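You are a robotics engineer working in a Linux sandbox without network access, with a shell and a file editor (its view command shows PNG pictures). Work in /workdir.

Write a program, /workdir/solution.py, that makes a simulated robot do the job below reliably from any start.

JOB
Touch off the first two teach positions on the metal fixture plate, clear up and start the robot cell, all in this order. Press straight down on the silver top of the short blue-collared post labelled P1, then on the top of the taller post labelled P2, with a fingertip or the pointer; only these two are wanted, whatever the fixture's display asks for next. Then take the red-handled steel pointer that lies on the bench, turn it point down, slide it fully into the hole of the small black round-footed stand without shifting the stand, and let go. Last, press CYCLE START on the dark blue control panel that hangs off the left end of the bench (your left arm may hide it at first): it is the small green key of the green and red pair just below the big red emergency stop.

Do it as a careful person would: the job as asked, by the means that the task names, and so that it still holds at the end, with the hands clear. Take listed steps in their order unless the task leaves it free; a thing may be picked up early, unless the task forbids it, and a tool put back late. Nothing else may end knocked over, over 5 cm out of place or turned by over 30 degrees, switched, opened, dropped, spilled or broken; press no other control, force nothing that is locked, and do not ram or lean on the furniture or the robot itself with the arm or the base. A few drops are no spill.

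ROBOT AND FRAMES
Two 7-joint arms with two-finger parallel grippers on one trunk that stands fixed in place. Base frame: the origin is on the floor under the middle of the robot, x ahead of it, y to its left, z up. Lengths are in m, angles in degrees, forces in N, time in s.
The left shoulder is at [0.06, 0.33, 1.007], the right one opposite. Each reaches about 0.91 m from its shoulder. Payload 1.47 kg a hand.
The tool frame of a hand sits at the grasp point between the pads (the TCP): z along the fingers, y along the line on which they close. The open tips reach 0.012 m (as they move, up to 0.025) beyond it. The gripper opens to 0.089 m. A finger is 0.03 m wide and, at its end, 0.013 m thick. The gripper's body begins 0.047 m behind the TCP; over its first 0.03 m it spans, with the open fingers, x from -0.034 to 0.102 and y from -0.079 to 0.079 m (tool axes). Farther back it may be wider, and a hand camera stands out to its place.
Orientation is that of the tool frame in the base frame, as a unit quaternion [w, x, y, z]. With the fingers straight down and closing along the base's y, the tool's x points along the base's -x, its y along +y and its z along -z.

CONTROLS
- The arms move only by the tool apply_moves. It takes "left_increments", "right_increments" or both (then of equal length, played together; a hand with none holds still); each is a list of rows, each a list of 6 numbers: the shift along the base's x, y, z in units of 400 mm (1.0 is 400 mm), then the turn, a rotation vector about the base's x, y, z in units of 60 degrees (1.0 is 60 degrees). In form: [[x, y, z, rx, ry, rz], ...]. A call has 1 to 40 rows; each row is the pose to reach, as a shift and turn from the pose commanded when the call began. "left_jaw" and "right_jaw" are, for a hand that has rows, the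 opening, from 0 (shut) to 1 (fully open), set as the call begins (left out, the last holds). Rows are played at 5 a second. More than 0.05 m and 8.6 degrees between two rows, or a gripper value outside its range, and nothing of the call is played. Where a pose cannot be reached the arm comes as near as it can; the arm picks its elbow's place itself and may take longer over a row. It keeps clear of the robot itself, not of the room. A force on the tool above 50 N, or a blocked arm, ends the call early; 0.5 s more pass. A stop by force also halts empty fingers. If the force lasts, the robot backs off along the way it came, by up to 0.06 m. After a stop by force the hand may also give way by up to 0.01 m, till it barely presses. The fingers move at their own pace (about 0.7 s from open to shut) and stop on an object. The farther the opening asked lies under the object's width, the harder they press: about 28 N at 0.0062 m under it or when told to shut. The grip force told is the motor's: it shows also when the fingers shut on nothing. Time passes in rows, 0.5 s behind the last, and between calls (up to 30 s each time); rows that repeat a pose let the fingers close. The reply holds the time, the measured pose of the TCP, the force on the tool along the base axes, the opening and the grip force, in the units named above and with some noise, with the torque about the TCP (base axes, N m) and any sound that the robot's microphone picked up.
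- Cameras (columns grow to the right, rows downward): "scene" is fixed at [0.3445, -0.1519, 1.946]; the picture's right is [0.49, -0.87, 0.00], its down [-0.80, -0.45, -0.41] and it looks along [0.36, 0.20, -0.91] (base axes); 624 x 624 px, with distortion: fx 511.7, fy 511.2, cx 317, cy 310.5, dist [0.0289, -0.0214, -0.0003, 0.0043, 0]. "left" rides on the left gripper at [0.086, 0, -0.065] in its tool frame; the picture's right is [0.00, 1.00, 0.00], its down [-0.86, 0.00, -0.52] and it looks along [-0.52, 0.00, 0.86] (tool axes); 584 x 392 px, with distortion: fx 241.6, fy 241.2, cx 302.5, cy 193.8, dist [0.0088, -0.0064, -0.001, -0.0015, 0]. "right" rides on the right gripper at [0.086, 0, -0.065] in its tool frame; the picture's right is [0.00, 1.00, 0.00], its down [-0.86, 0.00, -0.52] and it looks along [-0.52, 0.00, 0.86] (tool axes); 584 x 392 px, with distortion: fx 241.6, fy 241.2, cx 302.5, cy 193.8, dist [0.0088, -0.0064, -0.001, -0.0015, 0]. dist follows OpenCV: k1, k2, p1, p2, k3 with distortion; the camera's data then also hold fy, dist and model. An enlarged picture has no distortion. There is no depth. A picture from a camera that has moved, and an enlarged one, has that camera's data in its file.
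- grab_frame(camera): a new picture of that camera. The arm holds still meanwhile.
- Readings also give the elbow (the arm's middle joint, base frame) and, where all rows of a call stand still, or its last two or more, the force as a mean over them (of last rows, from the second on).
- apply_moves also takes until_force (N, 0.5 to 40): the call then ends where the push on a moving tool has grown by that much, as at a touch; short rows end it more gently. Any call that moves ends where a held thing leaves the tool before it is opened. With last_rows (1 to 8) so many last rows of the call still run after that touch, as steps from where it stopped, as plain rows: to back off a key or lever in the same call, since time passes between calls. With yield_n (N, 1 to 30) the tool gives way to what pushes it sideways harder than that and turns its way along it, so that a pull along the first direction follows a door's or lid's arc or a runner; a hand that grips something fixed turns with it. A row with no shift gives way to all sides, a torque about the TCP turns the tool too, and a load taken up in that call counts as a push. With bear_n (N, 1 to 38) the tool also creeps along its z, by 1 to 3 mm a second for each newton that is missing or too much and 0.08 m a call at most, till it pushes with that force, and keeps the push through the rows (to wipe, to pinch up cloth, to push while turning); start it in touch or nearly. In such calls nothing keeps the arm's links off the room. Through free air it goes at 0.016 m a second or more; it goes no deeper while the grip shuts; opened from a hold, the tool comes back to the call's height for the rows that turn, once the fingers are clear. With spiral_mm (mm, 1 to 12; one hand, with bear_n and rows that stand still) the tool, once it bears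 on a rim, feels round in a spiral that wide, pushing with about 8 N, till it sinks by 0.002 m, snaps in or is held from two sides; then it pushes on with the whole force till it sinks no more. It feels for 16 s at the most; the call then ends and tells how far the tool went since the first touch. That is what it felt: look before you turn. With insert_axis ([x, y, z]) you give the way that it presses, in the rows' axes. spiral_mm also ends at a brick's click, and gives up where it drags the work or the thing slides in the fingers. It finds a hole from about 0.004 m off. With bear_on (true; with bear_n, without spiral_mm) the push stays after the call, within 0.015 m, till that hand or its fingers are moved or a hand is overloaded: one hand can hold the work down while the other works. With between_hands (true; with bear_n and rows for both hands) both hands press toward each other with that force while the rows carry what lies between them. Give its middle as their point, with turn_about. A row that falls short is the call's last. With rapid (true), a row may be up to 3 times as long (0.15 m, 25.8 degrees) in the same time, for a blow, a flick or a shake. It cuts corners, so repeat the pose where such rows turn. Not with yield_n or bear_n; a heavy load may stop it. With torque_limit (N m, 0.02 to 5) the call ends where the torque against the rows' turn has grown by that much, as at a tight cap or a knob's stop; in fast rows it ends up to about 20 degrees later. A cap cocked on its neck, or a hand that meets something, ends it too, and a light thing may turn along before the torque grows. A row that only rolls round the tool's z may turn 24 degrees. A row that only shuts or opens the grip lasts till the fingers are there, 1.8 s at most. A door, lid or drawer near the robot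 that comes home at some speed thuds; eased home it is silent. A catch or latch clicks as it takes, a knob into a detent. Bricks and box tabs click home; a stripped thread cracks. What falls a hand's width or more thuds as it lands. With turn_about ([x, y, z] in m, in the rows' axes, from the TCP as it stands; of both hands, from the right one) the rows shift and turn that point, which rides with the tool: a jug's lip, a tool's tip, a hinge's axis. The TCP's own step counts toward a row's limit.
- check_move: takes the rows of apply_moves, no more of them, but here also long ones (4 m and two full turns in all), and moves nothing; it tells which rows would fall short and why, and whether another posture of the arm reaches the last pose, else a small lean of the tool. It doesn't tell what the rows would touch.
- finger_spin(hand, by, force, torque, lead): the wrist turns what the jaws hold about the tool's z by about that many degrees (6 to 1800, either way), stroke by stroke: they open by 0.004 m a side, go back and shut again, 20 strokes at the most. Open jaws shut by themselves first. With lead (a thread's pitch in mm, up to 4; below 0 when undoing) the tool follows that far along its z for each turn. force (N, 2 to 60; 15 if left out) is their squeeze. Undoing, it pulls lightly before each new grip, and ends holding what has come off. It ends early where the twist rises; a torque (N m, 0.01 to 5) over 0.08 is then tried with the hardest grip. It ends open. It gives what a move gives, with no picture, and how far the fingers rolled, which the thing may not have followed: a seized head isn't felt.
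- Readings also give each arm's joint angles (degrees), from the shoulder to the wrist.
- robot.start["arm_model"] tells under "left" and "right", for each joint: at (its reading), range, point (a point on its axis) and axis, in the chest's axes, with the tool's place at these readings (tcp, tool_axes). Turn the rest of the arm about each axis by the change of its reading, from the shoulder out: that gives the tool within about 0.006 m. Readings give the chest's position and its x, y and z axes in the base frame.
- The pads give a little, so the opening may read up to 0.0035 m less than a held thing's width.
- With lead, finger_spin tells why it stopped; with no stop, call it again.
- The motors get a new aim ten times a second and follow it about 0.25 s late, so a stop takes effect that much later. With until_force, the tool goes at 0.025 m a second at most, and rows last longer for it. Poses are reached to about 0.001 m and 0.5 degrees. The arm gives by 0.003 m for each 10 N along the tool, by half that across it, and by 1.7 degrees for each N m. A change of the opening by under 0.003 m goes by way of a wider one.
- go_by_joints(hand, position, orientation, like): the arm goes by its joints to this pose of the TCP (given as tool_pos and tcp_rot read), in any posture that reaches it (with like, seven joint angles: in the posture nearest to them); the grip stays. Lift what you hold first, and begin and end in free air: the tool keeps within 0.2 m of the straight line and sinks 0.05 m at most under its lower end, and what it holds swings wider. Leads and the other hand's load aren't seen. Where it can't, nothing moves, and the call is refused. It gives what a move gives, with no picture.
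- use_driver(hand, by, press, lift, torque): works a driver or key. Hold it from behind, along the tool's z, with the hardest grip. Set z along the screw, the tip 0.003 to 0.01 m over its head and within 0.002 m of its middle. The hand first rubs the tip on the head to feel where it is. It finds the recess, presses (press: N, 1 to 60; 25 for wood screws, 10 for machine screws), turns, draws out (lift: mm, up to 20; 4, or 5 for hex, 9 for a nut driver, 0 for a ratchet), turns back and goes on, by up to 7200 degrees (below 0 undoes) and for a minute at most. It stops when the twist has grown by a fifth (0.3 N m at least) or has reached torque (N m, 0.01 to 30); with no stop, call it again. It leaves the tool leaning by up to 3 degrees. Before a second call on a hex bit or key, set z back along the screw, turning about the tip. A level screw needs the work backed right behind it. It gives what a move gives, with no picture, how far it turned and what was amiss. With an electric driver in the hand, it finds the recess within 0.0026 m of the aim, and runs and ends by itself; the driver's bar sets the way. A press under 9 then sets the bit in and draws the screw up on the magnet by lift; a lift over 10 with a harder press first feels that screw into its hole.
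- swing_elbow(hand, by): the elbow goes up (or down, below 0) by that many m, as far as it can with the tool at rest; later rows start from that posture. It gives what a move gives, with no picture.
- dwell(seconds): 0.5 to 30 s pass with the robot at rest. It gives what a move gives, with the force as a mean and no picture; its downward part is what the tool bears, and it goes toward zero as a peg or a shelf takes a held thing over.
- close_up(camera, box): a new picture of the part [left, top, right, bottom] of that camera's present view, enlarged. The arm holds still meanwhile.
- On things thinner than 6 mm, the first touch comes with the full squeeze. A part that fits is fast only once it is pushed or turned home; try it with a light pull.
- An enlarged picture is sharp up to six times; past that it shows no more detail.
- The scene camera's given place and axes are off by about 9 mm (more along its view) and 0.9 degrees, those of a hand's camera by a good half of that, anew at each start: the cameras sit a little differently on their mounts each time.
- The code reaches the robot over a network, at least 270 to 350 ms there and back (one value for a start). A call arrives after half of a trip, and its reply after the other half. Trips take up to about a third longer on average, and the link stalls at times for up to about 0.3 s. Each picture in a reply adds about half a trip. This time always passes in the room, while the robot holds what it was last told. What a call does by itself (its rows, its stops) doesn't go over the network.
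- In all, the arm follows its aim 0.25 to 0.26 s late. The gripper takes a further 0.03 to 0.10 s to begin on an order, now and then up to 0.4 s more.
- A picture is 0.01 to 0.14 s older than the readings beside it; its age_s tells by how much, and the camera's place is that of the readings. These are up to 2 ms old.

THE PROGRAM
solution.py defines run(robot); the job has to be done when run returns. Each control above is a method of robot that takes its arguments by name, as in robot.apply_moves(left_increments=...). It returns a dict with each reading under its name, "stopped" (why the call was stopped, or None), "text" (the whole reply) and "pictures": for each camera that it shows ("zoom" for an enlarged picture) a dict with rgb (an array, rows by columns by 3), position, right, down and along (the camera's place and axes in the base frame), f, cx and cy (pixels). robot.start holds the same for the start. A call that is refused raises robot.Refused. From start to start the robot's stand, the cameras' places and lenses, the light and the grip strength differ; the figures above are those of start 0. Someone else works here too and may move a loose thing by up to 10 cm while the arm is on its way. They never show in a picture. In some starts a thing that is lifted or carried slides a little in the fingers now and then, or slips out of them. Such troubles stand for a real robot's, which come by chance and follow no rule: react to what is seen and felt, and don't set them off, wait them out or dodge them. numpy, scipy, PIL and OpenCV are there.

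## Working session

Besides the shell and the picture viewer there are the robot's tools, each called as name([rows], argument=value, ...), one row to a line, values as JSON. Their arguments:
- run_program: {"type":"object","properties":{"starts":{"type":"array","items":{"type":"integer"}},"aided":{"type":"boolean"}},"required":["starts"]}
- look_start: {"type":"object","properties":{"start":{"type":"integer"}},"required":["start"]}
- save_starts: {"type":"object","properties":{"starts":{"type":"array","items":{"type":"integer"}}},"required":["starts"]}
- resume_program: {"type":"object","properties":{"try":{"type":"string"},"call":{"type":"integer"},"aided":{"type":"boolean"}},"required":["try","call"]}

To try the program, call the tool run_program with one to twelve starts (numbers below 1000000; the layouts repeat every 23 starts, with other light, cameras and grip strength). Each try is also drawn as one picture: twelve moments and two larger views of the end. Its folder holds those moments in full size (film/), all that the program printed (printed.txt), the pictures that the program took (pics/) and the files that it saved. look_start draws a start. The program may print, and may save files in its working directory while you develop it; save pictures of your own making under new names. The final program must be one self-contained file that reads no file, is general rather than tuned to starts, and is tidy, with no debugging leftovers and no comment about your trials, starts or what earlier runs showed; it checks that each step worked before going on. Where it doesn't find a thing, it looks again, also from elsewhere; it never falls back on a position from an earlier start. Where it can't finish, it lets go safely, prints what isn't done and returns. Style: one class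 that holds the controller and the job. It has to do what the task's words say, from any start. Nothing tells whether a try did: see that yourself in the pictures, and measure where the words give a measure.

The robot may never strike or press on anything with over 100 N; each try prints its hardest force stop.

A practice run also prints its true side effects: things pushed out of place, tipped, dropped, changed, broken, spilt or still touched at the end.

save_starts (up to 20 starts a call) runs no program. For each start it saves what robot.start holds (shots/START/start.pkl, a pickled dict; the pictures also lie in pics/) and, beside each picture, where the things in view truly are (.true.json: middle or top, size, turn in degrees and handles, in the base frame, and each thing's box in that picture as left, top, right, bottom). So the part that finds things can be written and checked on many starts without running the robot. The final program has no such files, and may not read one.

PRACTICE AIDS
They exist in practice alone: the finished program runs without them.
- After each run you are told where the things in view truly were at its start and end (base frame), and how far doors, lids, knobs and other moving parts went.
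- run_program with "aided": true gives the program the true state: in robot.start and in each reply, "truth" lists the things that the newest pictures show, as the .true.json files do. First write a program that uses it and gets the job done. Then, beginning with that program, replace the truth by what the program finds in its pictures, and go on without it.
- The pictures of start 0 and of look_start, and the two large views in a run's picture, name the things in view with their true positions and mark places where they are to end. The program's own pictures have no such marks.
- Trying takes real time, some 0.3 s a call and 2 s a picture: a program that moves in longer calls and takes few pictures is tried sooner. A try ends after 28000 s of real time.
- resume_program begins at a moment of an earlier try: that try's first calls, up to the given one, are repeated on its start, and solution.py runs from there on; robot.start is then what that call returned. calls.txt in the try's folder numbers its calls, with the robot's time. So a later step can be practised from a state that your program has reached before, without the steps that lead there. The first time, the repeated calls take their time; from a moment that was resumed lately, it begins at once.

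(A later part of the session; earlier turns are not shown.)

run_program(starts=[2,3,4,5,6,7,8,9], aided=true)

```text
start 2: the program ran to its end; ended at 160 s after 101 calls; force stops 0; side effects: none; picture: runs/007_start2/film.png
truly, at the start (base frame, m): touch pad one middle [0.595, -0.24, 0.921], slid to -0.0 (shut 0.0, open 0.005); touch pad two middle [0.735, -0.25, 1.021], slid to -0.0 (shut 0.0, open 0.005); teach pointer middle [0.43, -0.243, 0.859], turned 0.0 degrees; pointer stand top [0.6, -0.1, 0.854], turned -90.0 degrees; cycle start key middle [0.83, 0.274, 1.118], slid to -0.0 (shut 0.0, open 0.002); fixture key middle [0.537, -0.34, 0.941], turned -3.0 degrees; fixture key switch middle [0.551, -0.34, 0.941], turned to 90.0 degrees (shut 0.0, open 90.0); plain spare fixture key middle [0.521, -0.339, 0.909], turned to 0.0 degrees (shut 0.0, open 80.0); touch pad three middle [0.635, -0.34, 0.961], slid to -0.0 (shut 0.0, open 0.005)
truly, at the end (base frame, m): touch pad one middle [0.595, -0.24, 0.921], slid to -0.0 (shut 0.0, open 0.005); touch pad two middle [0.735, -0.25, 1.021], slid to -0.0 (shut 0.0, open 0.005); teach pointer middle [0.598, -0.097, 0.926], turned -5.0 degrees; pointer stand top [0.6, -0.1, 0.854], turned -90.0 degrees; cycle start key middle [0.83, 0.274, 1.118], slid to -0.0 (shut 0.0, open 0.002); setup key ring middle [0.834, 0.372, 1.089], turned to 0.0 degrees (shut 0.0, open 360.0); control emergency stop middle [0.795, 0.27, 1.192], slid to 0.0 (shut 0.0, open 0.006); black spare setup key middle [0.834, 0.372, 1.07], turned to -0.0 degrees (shut 0.0, open 80.0); setup key middle [0.849, 0.365, 1.1], turned -116.0 degrees; fixture key middle [0.537, -0.34, 0.941], turned -3.0 degrees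; fixture key ring middle [0.521, -0.34, 0.93], turned to 88.7 degrees (shut 0.0, open 360.0); fixture key switch middle [0.551, -0.34, 0.941], turned to 90.0 degrees (shut 0.0, open 90.0); cycle stop key middle [0.818, 0.249, 1.118], slid to -0.0 (shut 0.0, open 0.002); setup key switch middle [0.861, 0.359, 1.1], turned to -0.0 degrees (shut 0.0, open 90.0); alarm off button middle [0.838, 0.299, 1.04], slid to -0.0 (shut 0.0, open 0.004); count zero key middle [0.858, 0.331, 1.15], slid to -0.0 (shut 0.0, open 0.002)
truly, parts that move: touch pad one slides from 0 (shut) to 5 (open) mm: -0 at the start, -0 to 4 on the way, -0 at the end; touch pad two slides from 0 (shut) to 5 (open) mm: -0 at the start, -0 to 4 on the way, -0 at the end; cycle start key slides from 0 (shut) to 2 (open) mm: -0 at the start, -0 to 0.9 on the way, -0 at the end; fixture key switch turns from 0 (shut) to 90 (open) degrees: 90 at the start, 90 to 90 on the way, 90 at the end; plain spare fixture key turns from 0 (shut) to 80 (open) degrees: 0 at the start, 0 to 0 on the way, 0 at the end; touch pad three slides from 0 (shut) to 5 (open) mm: -0 at the start, -0 to -0 on the way, -0 at the end; control emergency stop slides from 0 (shut) to 6 (open) mm: 0 at the start, 0 to 0 on the way, 0 at the end; del key slides from 0 (shut) to 2 (open) mm: -0 at the start, -0 to -0 on the way, -0 at the end
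.28] F [0.2, 0.0, 0.1] w 0.0443 [63.4, 12.2, -27.5, 116.6, -59.8, 47.4, -72.1]
mv  right 126.4 [ 0.5303 -0.0609  0.9811] err [ 0.7 -0.3 -0.7] [ 0.11 -0.24  0.28] F [0.2, -0.2, -0.2] w 0.0443 [68.1, 6.6, -23.4, 119.0, -58.6, 56.1, -69.8]
  PTR after 126.4 [0.598, -0.097, 0.926] -5.0 4 rel [-6.8  2.  94.2]
mv  right 128.6 [ 0.4976 -0.04    1.0215] err [ 2.6  0.6 -0.3] [ 0.11 -0.24  0.28] F [-0.3, -0.3, 0.1] w 0.0443 [71.0, 2.4, -20.0, 117.0, -55.9, 64.6, -71.7]
STAND {'name': 'pointer stand', 'centre': [0.6, -0.1, 0.88], 'size': [0.06, 0.06, 0.06], 'yaw': -90.0, 'tilt': 0, 'foot_top_z': [0.85, 0.91]}
  PTR end 128.6 [0.598, -0.097, 0.926] -5.0 4 rel [ -0.6  -0.1 149.8]
mv  right 132.9 [ 0.4482 -0.2508  1.1499] err [-1.8 -0.8 -0.1] [ 0.12 -0.2   0.31] F [0.7, 0.1, -0.6] w 0.0443 [65.0, -41.4, -20.3, 134.6, -63.6, 79.4, -92.3]
mv  left 135.5 [0.5516 0.33   1.1496] err [ 1.6  0.  -0.4] [0.   0.32 0.  ] F [-0.6, 0.7, 0.8] w 0.0002 [18.0, -15.0, -15.4, 157.8, 3.8, -53.4, -6.2]
mv  left 137.4 [0.551  0.4215 1.1497] err [ 1.   1.5 -0.3] [-0.    0.    0.05] F [-0.1, -0.3, 0.0] w 0.0002 [12.4, -1.0, -48.7, 141.1, -58.6, -66.0, 32.5]
mv  left 140.1 [0.551  0.2803 1.1486] err [ 1.   0.3 -1.4] [ 0.    0.08 -0.19] F [0.5, 0.2, 0.0] w 0.0002 [21.6, -13.9, -13.0, 157.4, 4.5, -54.1, -5.8]
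mv  left 143.8 [0.7095 0.3994 1.0881] err [-1.1  0.2  0.1] [-0.1  -0.06  0.1 ] F [0.2, -0.1, 0.7] w 0.0002 [-8.2, 45.6, -29.8, 85.6, -59.3, -82.6, 15.3]
mv  left 147.8 [0.6621 0.3002 1.0883] err [-0.2 -0.2  0.3] [-0.    0.08 -0.21] F [0.3, 0.6, 0.8] w 0.0002 [6.6, 15.7, -11.6, 135.5, -16.8, -62.6, 51.1]
mv  left 150.7 [0.7476 0.3155 1.0985] err [0.5 1.  0.5] [-0.04 -0.16  0.01] F [0.7, -0.4, 0.1] w 0.0002 [-0.2, 35.3, -19.8, 100.1, -47.6, -63.9, 41.0]
mv  left 152.8 [0.7907 0.2941 1.1171] err [-1.9  1.8 -0.9] [-0.1  -0.06 -0.09] F [-0.8, 0.3, 0.0] w 0.0002 [-0.6, 39.9, -17.3, 87.3, -49.0, -56.8, 46.6]
  >> heard: click, click
  >> stopped in row 12 (left hand): the force on the tool changed by as much as was asked; the commanded pose now l
mv key left 156.0 [0.8072 0.2849 1.1177] err [-0.1 -0.2 -0.3] [0.   0.   0.01] F [-6.4, 2.9, 1.6] w 0.0002 [-0.8, 42.6, -16.2, 81.9, -49.3, -54.2, 48.2]
mv  left 157.3 [0.7893 0.2941 1.1196] err [ 1.2 -0.4  1.6] [-0.1  -0.06  0.11] F [-0.2, 0.3, -0.5] w 0.0002 [-0.8, 39.3, -16.9, 87.8, -49.2, -56.6, 46.4]
mv  left 159.7 [0.6037 0.3851 1.117 ] err [ 0.3  0.3 -1. ] [0.   0.   0.01] F [0.7, -0.4, 0.1] w 0.0002 [-7.3, 16.1, -25.1, 127.2, -59.9, -75.5, 36.2]

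start 3: the program ran to its end; ended at 153 s after 96 calls; force stops 0; side effects: none; picture: runs/007_start3/film.png
truly, at the start (base frame, m): touch pad one middle [0.645, -0.24, 0.921], slid to -0.0 (shut 0.0, open 0.005); touch pad two middle [0.785, -0.25, 1.021], slid to -0.0 (shut 0.0, open 0.005); teach pointer middle [0.48, -0.243, 0.859], turned 0.0 degrees; pointer stand top [0.65, -0.1, 0.854], turned -90.0 degrees; cycle start key middle [0.88, 0.274, 1.118], slid to -0.0 (shut 0.0, open 0.002); fixture key middle [0.587, -0.34, 0.941], turned -3.0 degrees; fixture key switch middle [0.601, -0.34, 0.941], turned to 90.0 degrees (shut 0.0, open 90.0); plain spare fixture key middle [0.571, -0.339, 0.909], turned to 0.0 degrees (shut 0.0, open 80.0)
truly, at the end (base frame, m): touch pad one middle [0.645, -0.24, 0.921], slid to -0.0 (shut 0.0, open 0.005); touch pad two middle [0.785, -0.25, 1.021], slid to -0.0 (shut 0.0, open 0.005); teach pointer middle [0.648, -0.099, 0.926], turned 59.0 degrees; pointer stand top [0.65, -0.1, 0.854], turned -90.0 degrees; cycle start key middle [0.88, 0.274, 1.118], slid to -0.0 (shut 0.0, open 0.002); setup key ring middle [0.884, 0.372, 1.089], turned to 0.0 degrees (shut 0.0, open 360.0); control emergency stop middle [0.845, 0.27, 1.192], slid to 0.0 (shut 0.0, open 0.006); black spare setup key middle [0.884, 0.372, 1.07], turned to -0.0 degrees (shut 0.0, open 80.0); setup key middle [0.899, 0.365, 1.1], turned -116.0 degrees; cycle stop key middle [0.868, 0.249, 1.118], slid to -0.0 (shut 0.0, open 0.002); setup key switch middle [0.911, 0.359, 1.1], turned to -0.0 degrees (shut 0.0, open 90.0); fixture key middle [0.587, -0.34, 0.941], turned -3.0 degrees; alarm off button middle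 [0.888, 0.299, 1.04], slid to -0.0 (shut 0.0, open 0.004); count zero key middle [0.908, 0.331, 1.15], slid to -0.0 (shut 0.0, open 0.002); fixture key ring middle [0.571, -0.34, 0.93], turned to 88.7 degrees (shut 0.0, open 360.0); lower out button middle [0.903, 0.33, 1.04], slid to -0.0 (shut 0.0, open 0.004)
truly, parts that move: touch pad one slides from 0 (shut) to 5 (open) mm: -0 at the start, -0 to 3.9 on the way, -0 at the end; touch pad two slides from 0 (shut) to 5 (open) mm: -0 at the start, -0 to 4.2 on the way, -0 at the end; cycle start key slides from 0 (shut) to 2 (open) mm: -0 at the start, -0 to 1.2 on the way, -0 at the end; fixture key switch turns from 0 (shut) to 90 (open) degrees: 90 at the start, 90 to 90 on the way, 90 at the end; plain spare fixture key turns from 0 (shut) to 80 (open) degrees: 0 at the start, 0 to 0 on the way, 0 at the end; control emergency stop slides from 0 (shut) to 6 (open) mm: 0 at the start, 0 to 0 on the way, 0 at the end; cycle stop key slides from 0 (shut) to 2 (open) mm: -0 at the start, -0 to -0 on the way, -0 at the end; del key slides from 0 (shut) to 2 (open) mm: -0 at the start, -0 to -0 on the way, -0 at the end
0.2, -0.3, 0.0] w 0.0439 [48.7, 18.6, -15.7, 107.4, -59.5, 47.3, -75.5]
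mv  right 119.4 [ 0.5769 -0.0601  0.9808] err [-2.  -1.8 -0.9] [-0.16 -0.22 -0.24] F [0.1, 0.5, -0.3] w 0.0439 [53.3, 12.7, -12.6, 111.4, -58.8, 54.5, -73.0]
  PTR after 119.4 [0.648, -0.099, 0.926] 59.0 2 rel [-9.6  2.2 97.3]
mv  right 121.5 [ 0.5431 -0.0399  1.0201] err [-1.2 -1.6 -1.6] [-0.16 -0.22 -0.24] F [-0.8, -0.6, 0.4] w 0.0439 [56.2, 8.2, -9.8, 110.6, -56.1, 61.9, -74.8]
STAND {'name': 'pointer stand', 'centre': [0.65, -0.1, 0.88], 'size': [0.06, 0.06, 0.06], 'yaw': -90.0, 'tilt': 0, 'foot_top_z': [0.85, 0.91]}
  PTR end 121.5 [0.648, -0.099, 0.926] 59.0 2 rel [ -4.6   1.8 152.7]
mv  right 125.9 [ 0.4519 -0.2518  1.1483] err [ 1.9 -1.8 -1.7] [-0.11 -0.23 -0.09] F [-0.5, 0.3, 0.4] w 0.0439 [51.7, -38.3, -12.8, 135.0, -58.4, 72.0, -95.4]
mv  left 128.6 [0.5494 0.3302 1.1514] err [-0.6  0.2  1.4] [ 0.16  0.16 -0.16] F [-0.7, 0.2, -0.1] w 0.0001 [13.9, -15.3, -12.1, 158.1, 2.5, -53.1, -4.9]
mv  left 130.4 [0.5501 0.4197 1.1501] err [ 0.1 -0.3  0.1] [-0.06  0.17  0.13] F [-0.3, 0.9, -0.5] w 0.0001 [8.5, -1.5, -44.6, 141.4, -58.6, -65.5, 32.5]
mv  left 133.2 [0.5504 0.2793 1.1496] err [ 0.4 -0.7 -0.4] [ 0.01  0.24 -0.19] F [0.5, -0.5, -0.1] w 0.0001 [18.3, -14.3, -9.8, 157.5, 4.4, -53.4, -5.0]
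mv  left 136.8 [0.7616 0.4015 1.0864] err [ 1.   2.3 -1.6] [ 0.3   0.28 -0.18] F [-0.3, -0.8, -0.4] w 0.0001 [-14.0, 55.6, -24.3, 63.3, -61.7, -75.4, 24.5]
mv  left 140.7 [0.7123 0.3013 1.088 ] err [0.  0.9 0. ] [-0.01 -0.07 -0.16] F [0.0, -0.5, -0.5] w 0.0001 [2.0, 22.7, -6.8, 124.2, -16.9, -58.6, 51.7]
mv  left 143.6 [0.7972 0.3135 1.0979] err [ 0.1 -1.  -0.1] [ 0.21  0.2  -0.32] F [0.8, 1.1, -0.9] w 0.0001 [-6.4, 43.1, -12.1, 84.0, -51.8, -56.8, 45.3]
mv  left 145.7 [0.843  0.2921 1.1182] err [ 0.4 -0.2  0.2] [ 0.27  0.1  -0.07] F [-0.1, -0.2, -0.4] w 0.0001 [-7.1, 50.8, -9.2, 65.0, -57.3, -47.9, 55.0]
  >> heard: click, click
  >> stopped in row 13 (left hand): the force on the tool changed by as much as was asked; the commanded pose now l
mv key left 149.1 [0.8581 0.286  1.1194] err [0.5 1.  1.4] [ 0.16 -0.04  0.01] F [-15.0, 9.2, -0.8] w 0.0001 [-7.7, 55.1, -7.9, 56.2, -60.7, -44.9, 59.6]
mv  left 150.3 [0.8375 0.2939 1.1191] err [-0.6 -0.6  1.1] [ 0.19  0.12 -0.15] F [0.5, 0.6, -1.4] w 0.0001 [-7.2, 49.3, -9.1, 67.7, -56.6, -48.6, 53.6]
mv  left 152.8 [0.6541 0.3847 1.1182] err [ 0.7 -0.1  0.2] [0.19 0.12 0.17] F [0.6, 0.0, 0.5] w 0.0001 [-12.9, 22.2, -16.7, 116.3, -58.9, -70.7, 38.9]

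start 4: the program ran to its end; ended at 161 s after 96 calls; force stops 0; side effects: none; picture: runs/007_start4/film.png
truly, at the start (base frame, m): touch pad one middle [0.595, -0.29, 0.921], slid to -0.0 (shut 0.0, open 0.005); touch pad two middle [0.735, -0.3, 1.021], slid to -0.0 (shut 0.0, open 0.005); teach pointer middle [0.43, -0.292, 0.859], turned 0.0 degrees; pointer stand top [0.6, -0.15, 0.854], turned -90.0 degrees; cycle start key middle [0.83, 0.224, 1.118], slid to -0.0 (shut 0.0, open 0.002); fixture key middle [0.537, -0.39, 0.941], turned -3.0 degrees; fixture key switch middle [0.551, -0.39, 0.941], turned to 90.0 degrees (shut 0.0, open 90.0); plain spare fixture key middle [0.521, -0.389, 0.909], turned to 0.0 degrees (shut 0.0, open 80.0)
truly, at the end (base frame, m): touch pad one middle [0.595, -0.29, 0.921], slid to -0.0 (shut 0.0, open 0.005); touch pad two middle [0.735, -0.3, 1.021], slid to -0.0 (shut 0.0, open 0.005); teach pointer middle [0.598, -0.153, 0.926], turned 61.0 degrees; cycle start key middle [0.83, 0.224, 1.118], slid to -0.0 (shut 0.0, open 0.002); setup key ring middle [0.834, 0.323, 1.089], turned to 0.0 degrees (shut 0.0, open 360.0); control emergency stop middle [0.795, 0.221, 1.192], slid to 0.0 (shut 0.0, open 0.006); black spare setup key middle [0.834, 0.323, 1.07], turned to -0.0 degrees (shut 0.0, open 80.0); setup key middle [0.849, 0.315, 1.1], turned -116.0 degrees; cycle stop key middle [0.818, 0.199, 1.118], slid to -0.0 (shut 0.0, open 0.002); setup key switch middle [0.861, 0.31, 1.1], turned to -0.0 degrees (shut 0.0, open 90.0); alarm off button middle [0.838, 0.25, 1.04], slid to -0.0 (shut 0.0, open 0.004); count zero key middle [0.858, 0.281, 1.15], slid to -0.0 (shut 0.0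, open 0.002); fixture key middle [0.537, -0.39, 0.941], turned -3.0 degrees; lower out button middle [0.853, 0.281, 1.04], slid to -0.0 (shut 0.0, open 0.004); reset key middle [0.855, 0.275, 1.195], slid to -0.0 (shut 0.0, open 0.002); fixture key ring middle [0.521, -0.39, 0.93], turned to 88.7 degrees (shut 0.0, open 360.0)
truly, parts that move: touch pad one slides from 0 (shut) to 5 (open) mm: -0 at the start, -0 to 4 on the way, -0 at the end; touch pad two slides from 0 (shut) to 5 (open) mm: -0 at the start, -0 to 4.2 on the way, -0 at the end; cycle start key slides from 0 (shut) to 2 (open) mm: -0 at the start, -0 to 1.1 on the way, -0 at the end; fixture key switch turns from 0 (shut) to 90 (open) degrees: 90 at the start, 90 to 90 on the way, 90 at the end; plain spare fixture key turns from 0 (shut) to 80 (open) degrees: 0 at the start, 0 to 0 on the way, 0 at the end; control emergency stop slides from 0 (shut) to 6 (open) mm: 0 at the start, 0 to 0 on the way, 0 at the end; del key slides from 0 (shut) to 2 (open) mm: -0 at the start, -0 to -0 on the way, -0 at the end; cycle stop key slides from 0 (shut) to 2 (open) mm: -0 at the start, -0 to -0 on the way, -0 at the end
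 0.1] [-0.18 -0.32  0.02] F [-0.4, 0.7, 0.1] w 0.0446 [54.3, 6.8, -22.5, 122.7, -65.8, 45.6, -70.9]
mv  right 125.7 [ 0.5291 -0.1089  0.98  ] err [-0.3 -0.2 -0.7] [0.08 0.03 0.23] F [0.6, 0.2, -0.4] w 0.0446 [58.5, 0.2, -17.8, 126.2, -63.0, 54.0, -69.7]
  PTR after 125.7 [0.598, -0.153, 0.926] 61.0 3 rel [-11.3  -4.1  97.3]
mv  right 128.1 [ 0.4944 -0.089   1.021 ] err [-0.4 -0.3  0.3] [0.   0.16 0.18] F [-0.2, 0.4, -0.4] w 0.0446 [61.3, -5.0, -13.8, 125.1, -58.9, 62.6, -72.3]
STAND {'name': 'pointer stand', 'centre': [0.6, -0.15, 0.88], 'size': [0.06, 0.06, 0.06], 'yaw': -90.0, 'tilt': 0, 'foot_top_z': [0.85, 0.91]}
  PTR end 128.1 [0.598, -0.153, 0.926] 61.0 3 rel [ -5.8  -3.9 154.3]
mv  right 132.5 [ 0.4496 -0.2504  1.1494] err [-0.4 -0.4 -0.6] [-0.02  0.06  0.19] F [1.6, 0.4, -0.4] w 0.0446 [56.5, -39.3, -15.5, 134.7, -59.9, 74.7, -94.7]
mv  left 135.2 [0.5502 0.3301 1.1499] err [ 0.2  0.1 -0.1] [0.08 0.4  0.08] F [0.1, 0.3, 0.8] w 0.0002 [14.2, -15.1, -12.1, 158.0, 3.2, -53.0, -5.1]
mv  left 137.2 [0.5491 0.4207 1.15  ] err [-0.9  0.7  0. ] [0.18 0.14 0.37] F [-0.4, -0.8, 0.6] w 0.0002 [8.7, -2.0, -44.7, 141.9, -58.3, -65.1, 31.8]
mv  left 140.2 [0.5495 0.28   1.1493] err [-0.5  0.  -0.7] [0.17 0.24 0.14] F [-0.3, 0.4, -0.4] w 0.0002 [18.2, -14.4, -9.3, 157.6, 5.5, -53.5, -5.7]
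mv  left 144.1 [0.7103 0.3492 1.0875] err [-0.3  0.  -0.5] [-0.01  0.31  0.26] F [-0.3, 0.4, 0.7] w 0.0002 [-4.5, 40.1, -25.4, 94.0, -58.9, -77.5, 9.8]
mv  left 148.1 [0.6614 0.2505 1.0879] err [-0.9  0.1 -0.1] [-0.17  0.23 -0.09] F [0.2, -0.1, -1.0] w 0.0002 [8.1, 15.3, -3.2, 136.0, -5.9, -61.3, 43.9]
mv  left 151.1 [0.7472 0.2648 1.0974] err [ 0.1  0.3 -0.6] [0.12 0.14 0.09] F [0.7, -0.2, -0.3] w 0.0002 [1.4, 32.1, -13.1, 105.0, -42.5, -59.2, 33.5]
mv  left 153.4 [0.7925 0.243  1.1182] err [-0.1  0.7  0.2] [0.04 0.16 0.01] F [0.2, 0.9, 0.4] w 0.0002 [1.0, 37.2, -10.6, 91.3, -44.4, -51.5, 38.9]
  >> heard: click, click
  >> stopped in row 13 (left hand): the force on the tool changed by as much as was asked; the commanded pose now l
mv key left 156.9 [0.8076 0.2355 1.1176] err [ 0.2  0.4 -0.4] [0.04 0.16 0.01] F [-11.9, 6.4, -0.5] w 0.0002 [0.8, 40.0, -9.5, 86.5, -44.7, -49.4, 39.9]
mv  left 158.2 [0.7897 0.244  1.1183] err [ 1.6 -0.5  0.3] [0.12 0.14 0.09] F [0.0, 0.2, 0.2] w 0.0002 [0.7, 36.6, -10.3, 92.3, -44.3, -51.7, 38.3]
mv  left 160.6 [0.604  0.3342 1.1184] err [ 0.6 -0.6  0.4] [0.05 0.24 0.19] F [-0.3, 1.1, 0.2] w 0.0002 [-6.2, 11.0, -18.0, 133.5, -54.4, -69.7, 30.9]

start 5: the program ran to its end; ended at 152 s after 96 calls; force stops 0; side effects: none; picture: runs/007_start5/film.png
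truly, at the start (base frame, m): touch pad one middle [0.595, -0.24, 0.921], slid to -0.0 (shut 0.0, open 0.005); touch pad two middle [0.735, -0.25, 1.021], slid to -0.0 (shut 0.0, open 0.005); teach pointer middle [0.43, -0.242, 0.859], turned 0.0 degrees; pointer stand top [0.6, -0.1, 0.854], turned -90.0 degrees; cycle start key middle [0.83, 0.274, 1.118], slid to -0.0 (shut 0.0, open 0.002); fixture key middle [0.537, -0.34, 0.941], turned -3.0 degrees; fixture key switch middle [0.551, -0.34, 0.941], turned to 90.0 degrees (shut 0.0, open 90.0); plain spare fixture key middle [0.521, -0.339, 0.909], turned to 0.0 degrees (shut 0.0, open 80.0)
truly, at the end (base frame, m): touch pad one middle [0.595, -0.24, 0.921], slid to -0.0 (shut 0.0, open 0.005); touch pad two middle [0.735, -0.25, 1.021], slid to -0.0 (shut 0.0, open 0.005); teach pointer middle [0.598, -0.098, 0.926], turned 59.0 degrees; pointer stand top [0.6, -0.1, 0.854], turned -90.0 degrees; cycle start key middle [0.83, 0.274, 1.118], slid to -0.0 (shut 0.0, open 0.002); setup key ring middle [0.834, 0.373, 1.089], turned to 0.0 degrees (shut 0.0, open 360.0); control emergency stop middle [0.795, 0.271, 1.192], slid to 0.0 (shut 0.0, open 0.006); black spare setup key middle [0.834, 0.373, 1.07], turned to -0.0 degrees (shut 0.0, open 80.0); setup key middle [0.849, 0.365, 1.1], turned -116.0 degrees; fixture key middle [0.537, -0.34, 0.941], turned -3.0 degrees; fixture key ring middle [0.521, -0.34, 0.93], turned to 88.7 degrees (shut 0.0, open 360.0); fixture key switch middle [0.551, -0.34, 0.941], turned to 90.0 degrees (shut 0.0, open 90.0); cycle stop key middle [0.818, 0.249, 1.118], slid to -0.0 (shut 0.0, open 0.002); setup key switch middle [0.861, 0.36, 1.1], turned to -0.0 degrees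 (shut 0.0, open 90.0); alarm off button middle [0.838, 0.3, 1.04], slid to -0.0 (shut 0.0, open 0.004); count zero key middle [0.858, 0.331, 1.15], slid to -0.0 (shut 0.0, open 0.002)
truly, parts that move: touch pad one slides from 0 (shut) to 5 (open) mm: -0 at the start, -0 to 3.9 on the way, -0 at the end; touch pad two slides from 0 (shut) to 5 (open) mm: -0 at the start, -0 to 4.3 on the way, -0 at the end; cycle start key slides from 0 (shut) to 2 (open) mm: -0 at the start, -0 to 1 on the way, -0 at the end; fixture key switch turns from 0 (shut) to 90 (open) degrees: 90 at the start, 90 to 90 on the way, 90 at the end; plain spare fixture key turns from 0 (shut) to 80 (open) degrees: 0 at the start, 0 to 0 on the way, 0 at the end; control emergency stop slides from 0 (shut) to 6 (open) mm: 0 at the start, 0 to 0 on the way, 0 at the end; del key slides from 0 (shut) to 2 (open) mm: -0 at the start, -0 to -0 on the way, -0 at the end; cycle stop key slides from 0 (shut) to 2 (open) mm: -0 at the start, -0 to -0 on the way, -0 at the end
-0.1   0.07] F [0.5, -0.7, -0.2] w 0.0445 [72.1, 13.4, -36.9, 116.8, -57.3, 45.9, -73.2]
mv  right 118.8 [ 0.5294 -0.0595  0.982 ] err [-0.4 -0.1  0.8] [ 0.09 -0.13  0.12] F [-0.1, 0.3, 0.8] w 0.0445 [77.4, 7.3, -33.0, 118.9, -57.2, 55.6, -70.5]
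  PTR after 118.8 [0.598, -0.098, 0.926] 59.0 3 rel [-7.5  0.7 96.3]
mv  right 120.9 [ 0.4954 -0.0399  1.021 ] err [ 0.2 -0.5 -0.2] [-0.01 -0.1   0.07] F [-0.5, 0.4, 0.7] w 0.0445 [80.5, 2.5, -29.5, 117.1, -55.4, 64.6, -71.8]
STAND {'name': 'pointer stand', 'centre': [0.6, -0.1, 0.88], 'size': [0.06, 0.06, 0.06], 'yaw': -90.0, 'tilt': 0, 'foot_top_z': [0.85, 0.91]}
  PTR end 120.9 [0.598, -0.098, 0.926] 59.0 3 rel [ -2.8   0.8 151.4]
mv  right 125.2 [ 0.4505 -0.2496  1.1504] err [0.5 0.4 0.4] [-0.01 -0.1   0.07] F [0.4, 0.3, 0.1] w 0.0445 [72.7, -42.8, -24.6, 133.7, -66.7, 83.9, -90.4]
mv  left 127.8 [0.5485 0.3304 1.15  ] err [-1.5  0.4  0. ] [0.16 0.32 0.  ] F [-0.4, 0.5, -0.2] w 0.0 [10.4, -15.2, -8.9, 158.3, 2.3, -53.2, -3.9]
mv  left 129.7 [0.5498 0.4202 1.1506] err [-0.2  0.2  0.6] [-0.16  0.02  0.05] F [-0.2, -0.4, 0.5] w 0.0 [3.4, -1.3, -39.6, 141.5, -58.3, -65.9, 32.4]
mv  left 132.4 [0.5495 0.2802 1.1496] err [-0.5  0.2 -0.4] [-0.08 -0.08  0.06] F [-0.6, -0.5, -1.1] w 0.0 [14.5, -13.9, -6.4, 157.6, 4.0, -54.0, -3.9]
mv  left 136.0 [0.7104 0.3987 1.0881] err [-0.2 -0.5  0.1] [-0.02 -0.05  0.04] F [-0.7, -0.5, -0.4] w 0.0 [-11.8, 44.3, -24.1, 85.6, -62.3, -80.1, 13.8]
mv  left 139.9 [0.6623 0.2999 1.0877] err [ 0.  -0.5 -0.3] [0.03 0.11 0.12] F [-0.6, -0.3, -0.1] w 0.0 [2.1, 15.4, -6.1, 135.7, -15.4, -62.2, 49.0]
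mv  left 143.0 [0.7469 0.3146 1.0983] err [-0.2  0.1  0.3] [-0.02 -0.08  0.19] F [0.3, -0.7, -0.6] w 0.0 [-5.4, 34.0, -12.6, 101.1, -48.7, -61.8, 37.8]
mv  left 145.1 [0.792  0.2932 1.1186] err [-0.6  0.9  0.6] [-0.04 -0.16  0.01] F [0.1, 0.0, -0.1] w 0.0 [-5.2, 39.1, -10.2, 87.6, -50.5, -54.4, 43.6]
  >> heard: click, click, click, click
  >> stopped in row 11 (left hand): the force on the tool changed by as much as was asked; the commanded pose now l
mv key left 148.1 [0.8074 0.2855 1.1181] err [0.2 0.3 0.1] [-0.1  -0.06  0.11] F [-1.6, 1.3, -0.2] w 0.0 [-5.2, 41.8, -9.3, 82.7, -50.9, -52.1, 44.9]
mv  left 149.3 [0.7893 0.2941 1.1188] err [ 1.2 -0.4  0.8] [-0.04 -0.16  0.01] F [-0.6, -0.5, -0.1] w 0.0 [-5.4, 38.5, -10.0, 88.5, -50.5, -54.5, 43.2]
mv  left 151.8 [0.6037 0.3843 1.1183] err [ 0.3 -0.5  0.3] [-0.12 -0.14  0.09] F [0.2, 0.1, -0.8] w 0.0 [-13.7, 15.2, -18.1, 127.5, -60.6, -73.8, 35.1]

start 6: the program ran to its end; ended at 158 s after 96 calls; force stops 0; side effects: none; picture: runs/007_start6/film.png
truly, at the start (base frame, m): touch pad one middle [0.645, -0.24, 0.921], slid to -0.0 (shut 0.0, open 0.005); touch pad two middle [0.785, -0.25, 1.021], slid to -0.0 (shut 0.0, open 0.005); teach pointer middle [0.48, -0.242, 0.859], turned 0.0 degrees; pointer stand top [0.65, -0.1, 0.854], turned -90.0 degrees; cycle start key middle [0.88, 0.274, 1.118], slid to -0.0 (shut 0.0, open 0.002); fixture key middle [0.587, -0.34, 0.941], turned -3.0 degrees; fixture key switch middle [0.601, -0.34, 0.941], turned to 90.0 degrees (shut 0.0, open 90.0); plain spare fixture key middle [0.571, -0.339, 0.909], turned to 0.0 degrees (shut 0.0, open 80.0)
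truly, at the end (base frame, m): touch pad one middle [0.645, -0.24, 0.921], slid to -0.0 (shut 0.0, open 0.005); touch pad two middle [0.785, -0.25, 1.021], slid to -0.0 (shut 0.0, open 0.005); teach pointer middle [0.652, -0.097, 0.926], turned 60.0 degrees; pointer stand top [0.65, -0.1, 0.854], turned -90.0 degrees; cycle start key middle [0.88, 0.274, 1.118], slid to -0.0 (shut 0.0, open 0.002); setup key ring middle [0.884, 0.373, 1.089], turned to 0.0 degrees (shut 0.0, open 360.0); control emergency stop middle [0.845, 0.271, 1.192], slid to 0.0 (shut 0.0, open 0.006); black spare setup key middle [0.884, 0.373, 1.07], turned to -0.0 degrees (shut 0.0, open 80.0); setup key middle [0.899, 0.365, 1.1], turned -116.0 degrees; cycle stop key middle [0.868, 0.249, 1.118], slid to -0.0 (shut 0.0, open 0.002); setup key switch middle [0.911, 0.36, 1.1], turned to -0.0 degrees (shut 0.0, open 90.0); alarm off button middle [0.888, 0.3, 1.04], slid to -0.0 (shut 0.0, open 0.004); count zero key middle [0.908, 0.331, 1.15], slid to -0.0 (shut 0.0, open 0.002); fixture key middle [0.587, -0.34, 0.941], turned -3.0 degrees; lower out button middle [0.903, 0.331, 1.04], slid to -0.0 (shut 0.0, open 0.004); fixture key ring middle [0.571, -0.34, 0.93], turned to 88.7 degrees (shut 0.0, open 360.0)
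truly, parts that move: touch pad one slides from 0 (shut) to 5 (open) mm: -0 at the start, -0 to 4 on the way, -0 at the end; touch pad two slides from 0 (shut) to 5 (open) mm: -0 at the start, -0 to 3.7 on the way, -0 at the end; cycle start key slides from 0 (shut) to 2 (open) mm: -0 at the start, -0 to 1.1 on the way, -0 at the end; fixture key switch turns from 0 (shut) to 90 (open) degrees: 90 at the start, 90 to 90 on the way, 90 at the end; plain spare fixture key turns from 0 (shut) to 80 (open) degrees: 0 at the start, 0 to 0 on the way, 0 at the end; control emergency stop slides from 0 (shut) to 6 (open) mm: 0 at the start, 0 to 0 on the way, 0 at the end; cycle stop key slides from 0 (shut) to 2 (open) mm: -0 at the start, -0 to -0 on the way, -0 at the end; setup key ring turns from 0 (shut) to 360 (open) degrees: 0 at the start, 0 to 0 on the way, 0 at the end
.7  0. ] [ 0.36 -0.52  0.45] F [0.3, 0.7, 0.6] w 0.0444 [48.8, 18.0, -16.2, 108.4, -60.4, 45.9, -74.9]
mv  right 123.9 [ 0.5791 -0.0592  0.9816] err [ 1.5 -0.6  0.2] [ 0.31 -0.51  0.55] F [-1.0, 0.1, 0.8] w 0.0444 [53.3, 12.4, -13.0, 111.8, -59.4, 53.3, -72.7]
  PTR after 123.9 [0.652, -0.097, 0.926] 60.0 3 rel [-9.6  2.4 98.7]
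mv  right 126.1 [ 0.5441 -0.0393  1.0221] err [ 1.1 -0.7  0.7] [ 0.36 -0.52  0.45] F [0.0, -0.7, 0.8] w 0.0444 [56.3, 7.6, -10.1, 111.2, -56.6, 60.8, -74.7]
STAND {'name': 'pointer stand', 'centre': [0.65, -0.1, 0.88], 'size': [0.06, 0.06, 0.06], 'yaw': -90.0, 'tilt': 0, 'foot_top_z': [0.85, 0.91]}
  PTR end 126.1 [0.652, -0.097, 0.926] 60.0 3 rel [ -4.2   2.1 155.5]
mv  right 130.6 [ 0.4508 -0.2507  1.1505] err [ 0.8 -0.7  0.5] [ 0.41 -0.54  0.59] F [-0.3, -0.3, 0.0] w 0.0438 [52.0, -39.2, -13.0, 135.4, -58.6, 71.6, -95.6]
mv  left 133.3 [0.5493 0.3299 1.1501] err [-0.7 -0.1  0.1] [ 0.   -0.16  0.  ] F [0.0, -0.1, 0.2] w 0.0 [19.7, -15.1, -16.8, 158.1, 4.2, -54.1, -6.9]
mv  left 135.2 [0.55   0.4201 1.1492] err [ 0.   0.1 -0.8] [ 0.07 -0.09  0.14] F [-0.3, -0.7, 0.2] w 0.0 [15.2, -1.4, -51.3, 141.6, -58.2, -65.8, 31.8]
mv  left 137.9 [0.5502 0.2798 1.151 ] err [ 0.2 -0.2  1. ] [ 0.15 -0.25 -0.02] F [-0.3, 0.2, 0.3] w 0.0 [23.5, -14.3, -14.1, 157.4, 5.9, -54.2, -7.1]
mv  left 141.7 [0.7603 0.3984 1.0884] err [-0.3 -0.8  0.4] [-0.07 -0.03 -0.24] F [-0.4, 0.4, -0.6] w 0.0 [-11.0, 56.2, -29.7, 64.0, -57.6, -77.5, 25.5]
mv  left 145.8 [0.712  0.2997 1.0879] err [-0.3 -0.7 -0.1] [ 0.06 -0.11 -0.24] F [0.4, 0.0, 0.5] w 0.0 [6.6, 23.0, -11.9, 124.2, -16.8, -59.2, 53.5]
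mv  left 148.8 [0.7968 0.3142 1.0987] err [-0.3 -0.3  0.7] [0.1  0.06 0.27] F [-0.4, -0.6, -0.2] w 0.0 [-2.9, 43.4, -17.2, 84.3, -49.6, -58.4, 46.9]
mv  left 151.0 [0.8429 0.2935 1.119 ] err [0.3 1.2 1. ] [ 0.16 -0.04  0.01] F [0.4, 0.3, 0.8] w 0.0 [-4.8, 51.4, -14.1, 64.3, -55.3, -49.6, 57.1]
  >> heard: click, click
  >> stopped in row 13 (left hand): the force on the tool changed by as much as was asked; the commanded pose now l
mv key left 154.4 [0.8581 0.2866 1.1185] err [0.7 1.5 0.5] [ 0.08 -0.02  0.09] F [-13.5, 7.2, 0.4] w 0.0 [-5.6, 55.6, -12.7, 55.9, -58.1, -46.5, 61.2]
mv  left 155.7 [0.8392 0.2944 1.1183] err [ 1.1 -0.1  0.3] [ 0.08 -0.02 -0.07] F [0.4, 0.3, 0.1] w 0.0 [-4.7, 50.4, -13.9, 66.5, -54.7, -50.2, 55.8]
mv  left 158.1 [0.6539 0.3844 1.1185] err [ 0.5 -0.4  0.5] [ 0.08 -0.02  0.09] F [0.2, 0.4, -1.0] w 0.0 [-8.5, 22.8, -21.7, 116.2, -57.9, -72.2, 39.9]

start 7: the program ran to its end; ended at 167 s after 100 calls; force stops 0; side effects: none; picture: runs/007_start7/film.png
truly, at the start (base frame, m): touch pad one middle [0.595, -0.29, 0.921], slid to -0.0 (shut 0.0, open 0.005); touch pad two middle [0.735, -0.3, 1.021], slid to -0.0 (shut 0.0, open 0.005); teach pointer middle [0.43, -0.292, 0.859], turned 0.0 degrees; pointer stand top [0.6, -0.15, 0.854], turned -90.0 degrees; cycle start key middle [0.83, 0.224, 1.118], slid to -0.0 (shut 0.0, open 0.002); fixture key middle [0.537, -0.39, 0.941], turned -3.0 degrees; fixture key switch middle [0.551, -0.39, 0.941], turned to 90.0 degrees (shut 0.0, open 90.0); plain spare fixture key middle [0.521, -0.389, 0.909], turned to 0.0 degrees (shut 0.0, open 80.0)
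truly, at the end (base frame, m): touch pad one middle [0.595, -0.29, 0.921], slid to -0.0 (shut 0.0, open 0.005); touch pad two middle [0.735, -0.3, 1.021], slid to -0.0 (shut 0.0, open 0.005); teach pointer middle [0.684, -0.254, 0.875], turned -6.0 degrees; pointer stand top [0.596, -0.156, 0.854], turned -92.0 degrees; cycle start key middle [0.83, 0.224, 1.118], slid to -0.0 (shut 0.0, open 0.002); setup key ring middle [0.834, 0.323, 1.089], turned to 0.0 degrees (shut 0.0, open 360.0); control emergency stop middle [0.795, 0.221, 1.192], slid to 0.0 (shut 0.0, open 0.006); black spare setup key middle [0.834, 0.323, 1.07], turned to -0.0 degrees (shut 0.0, open 80.0); setup key middle [0.849, 0.315, 1.1], turned -116.0 degrees; cycle stop key middle [0.818, 0.199, 1.118], slid to -0.0 (shut 0.0, open 0.002); setup key switch middle [0.861, 0.31, 1.1], turned to -0.0 degrees (shut 0.0, open 90.0); alarm off button middle [0.838, 0.25, 1.04], slid to -0.0 (shut 0.0, open 0.004); count zero key middle [0.858, 0.281, 1.15], slid to -0.0 (shut 0.0, open 0.002); fixture key middle [0.537, -0.39, 0.941], turned -3.0 degrees; lower out button middle [0.853, 0.281, 1.04], slid to -0.0 (shut 0.0, open 0.004); fixture key ring middle [0.521, -0.39, 0.93], turned to 88.7 degrees (shut 0.0, open 360.0)
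truly, parts that move: touch pad one slides from 0 (shut) to 5 (open) mm: -0 at the start, -0 to 3.8 on the way, -0 at the end; touch pad two slides from 0 (shut) to 5 (open) mm: -0 at the start, -0 to 4.1 on the way, -0 at the end; cycle start key slides from 0 (shut) to 2 (open) mm: -0 at the start, -0 to 1 on the way, -0 at the end; fixture key switch turns from 0 (shut) to 90 (open) degrees: 90 at the start, 90 to 90 on the way, 90 at the end; plain spare fixture key turns from 0 (shut) to 80 (open) degrees: 0 at the start, 0 to 0 on the way, 0 at the end; control emergency stop slides from 0 (shut) to 6 (open) mm: 0 at the start, 0 to 0 on the way, 0 at the end; del key slides from 0 (shut) to 2 (open) mm: -0 at the start, -0 to -0 on the way, -0 at the end; cycle stop key slides from 0 (shut) to 2 (open) mm: -0 at the start, -0 to -0 on the way, -0 at the end
, 0.9] w 0.0437 [135.6, -89.1, -73.7, 134.8, -130.9, 111.1, -66.6]
mv  right 132.7 [ 0.525  -0.1136  0.972 ] err [-0.2 -3.7  0.5] [14.07 -8.21  0.12] F [-0.4, 0.1, 0.1] w 0.0437 [142.1, -87.1, -69.1, 137.5, -125.0, 119.7, -60.7]
  PTR after 132.7 [0.684, -0.254, 0.875] -6.0 90 rel [-71.  -68.1 211.5]
mv  right 134.8 [ 0.489  -0.0933  1.0106] err [-1.6 -3.4 -0.9] [14.   -8.09  0.06] F [-0.2, 0.3, -0.6] w 0.0437 [148.3, -83.8, -62.7, 136.2, -117.9, 126.4, -57.5]
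STAND {'name': 'pointer stand', 'centre': [0.596, -0.156, 0.88], 'size': [0.06, 0.06, 0.06], 'yaw': -92.0, 'tilt': 0, 'foot_top_z': [0.85, 0.91]}
  PTR end 134.8 [0.684, -0.254, 0.875] -6.0 90 rel [-69.3 -78.  267.1]
mv  right 139.1 [ 0.447  -0.2563  1.1496] err [-3.  -6.3 -0.4] [14.1  -8.06  0.14] F [1.0, 0.0, -0.6] w 0.0437 [130.5, -87.8, -30.9, 140.4, -102.1, 134.6, -77.6]
mv  left 141.8 [0.5524 0.3294 1.1494] err [ 2.4 -0.6 -0.6] [-0.08  0.08 -0.08] F [-0.5, -0.4, -0.4] w 0.0 [14.1, -14.3, -12.2, 157.7, 2.6, -53.7, -4.4]
mv  left 143.7 [0.5487 0.4205 1.1489] err [-1.3  0.5 -1.1] [-0.32  0.04 -0.11] F [-0.3, -1.1, 0.3] w 0.0 [7.4, -1.2, -43.8, 141.6, -58.8, -66.2, 32.6]
mv  left 146.6 [0.5526 0.2799 1.1487] err [ 2.6 -0.1 -1.3] [-0.17 -0.07 -0.19] F [-1.1, 0.7, 0.0] w 0.0 [18.2, -13.2, -10.0, 157.1, 4.2, -54.3, -4.5]
mv  left 150.3 [0.7105 0.3475 1.0867] err [-0.1 -1.7 -1.3] [ 0.09  0.21 -0.05] F [-0.8, -0.7, 0.1] w 0.0 [-4.7, 40.2, -25.1, 94.0, -59.0, -77.5, 9.5]
mv  left 154.3 [0.6627 0.249  1.0875] err [ 0.4 -1.4 -0.5] [-0.08  0.06 -0.29] F [-0.1, -0.7, -0.4] w 0.0 [7.8, 15.7, -2.8, 135.6, -5.9, -61.4, 43.7]
mv  left 157.2 [0.7496 0.2631 1.0968] err [ 2.5 -1.4 -1.2] [-0.12  0.19  0.01] F [-0.8, -0.3, -0.2] w 0.0 [1.4, 32.5, -13.0, 104.4, -42.3, -59.1, 33.6]
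mv  left 159.4 [0.7945 0.2422 1.1195] err [ 1.9 -0.1  1.5] [-0.12  0.19  0.01] F [-0.4, -0.5, -0.3] w 0.0 [0.9, 37.6, -10.4, 90.5, -44.6, -51.3, 39.4]
  >> heard: click, click, click
  >> stopped in row 13 (left hand): the force on the tool changed by as much as was asked; the commanded pose now l
mv key left 162.8 [0.8076 0.2351 1.118 ] err [0.  0.1 0. ] [-0.12  0.19  0.01] F [-10.5, 5.3, -0.2] w 0.0 [0.8, 40.0, -9.5, 86.5, -44.7, -49.5, 40.1]
mv  left 164.1 [0.7886 0.2436 1.1183] err [ 0.5 -0.9  0.3] [-0.04  0.18  0.09] F [0.8, -0.3, 0.4] w 0.0 [0.8, 36.6, -10.3, 92.6, -44.1, -52.0, 38.3]
mv  left 166.5 [0.604  0.3334 1.1188] err [ 0.6 -1.4  0.8] [-0.2   0.21  0.09] F [-0.2, -0.4, -0.4] w 0.0 [-6.1, 10.9, -18.0, 133.6, -54.2, -69.7, 30.9]

start 8: the program ran to its end; ended at 189 s after 113 calls; force stops 3, the hardest at 66 N; side effects: none; picture: runs/007_start8/film.png
truly, at the start (base frame, m): touch pad one middle [0.595, -0.24, 0.921], slid to -0.0 (shut 0.0, open 0.005); touch pad two middle [0.735, -0.25, 1.021], slid to -0.0 (shut 0.0, open 0.005); teach pointer middle [0.43, -0.243, 0.859], turned 0.0 degrees; pointer stand top [0.6, -0.1, 0.854], turned -90.0 degrees; cycle start key middle [0.83, 0.274, 1.118], slid to -0.0 (shut 0.0, open 0.002); fixture key middle [0.537, -0.34, 0.941], turned -3.0 degrees; fixture key switch middle [0.551, -0.34, 0.941], turned to 90.0 degrees (shut 0.0, open 90.0); plain spare fixture key middle [0.521, -0.339, 0.909], turned to 0.0 degrees (shut 0.0, open 80.0); touch pad three middle [0.635, -0.34, 0.961], slid to -0.0 (shut 0.0, open 0.005)
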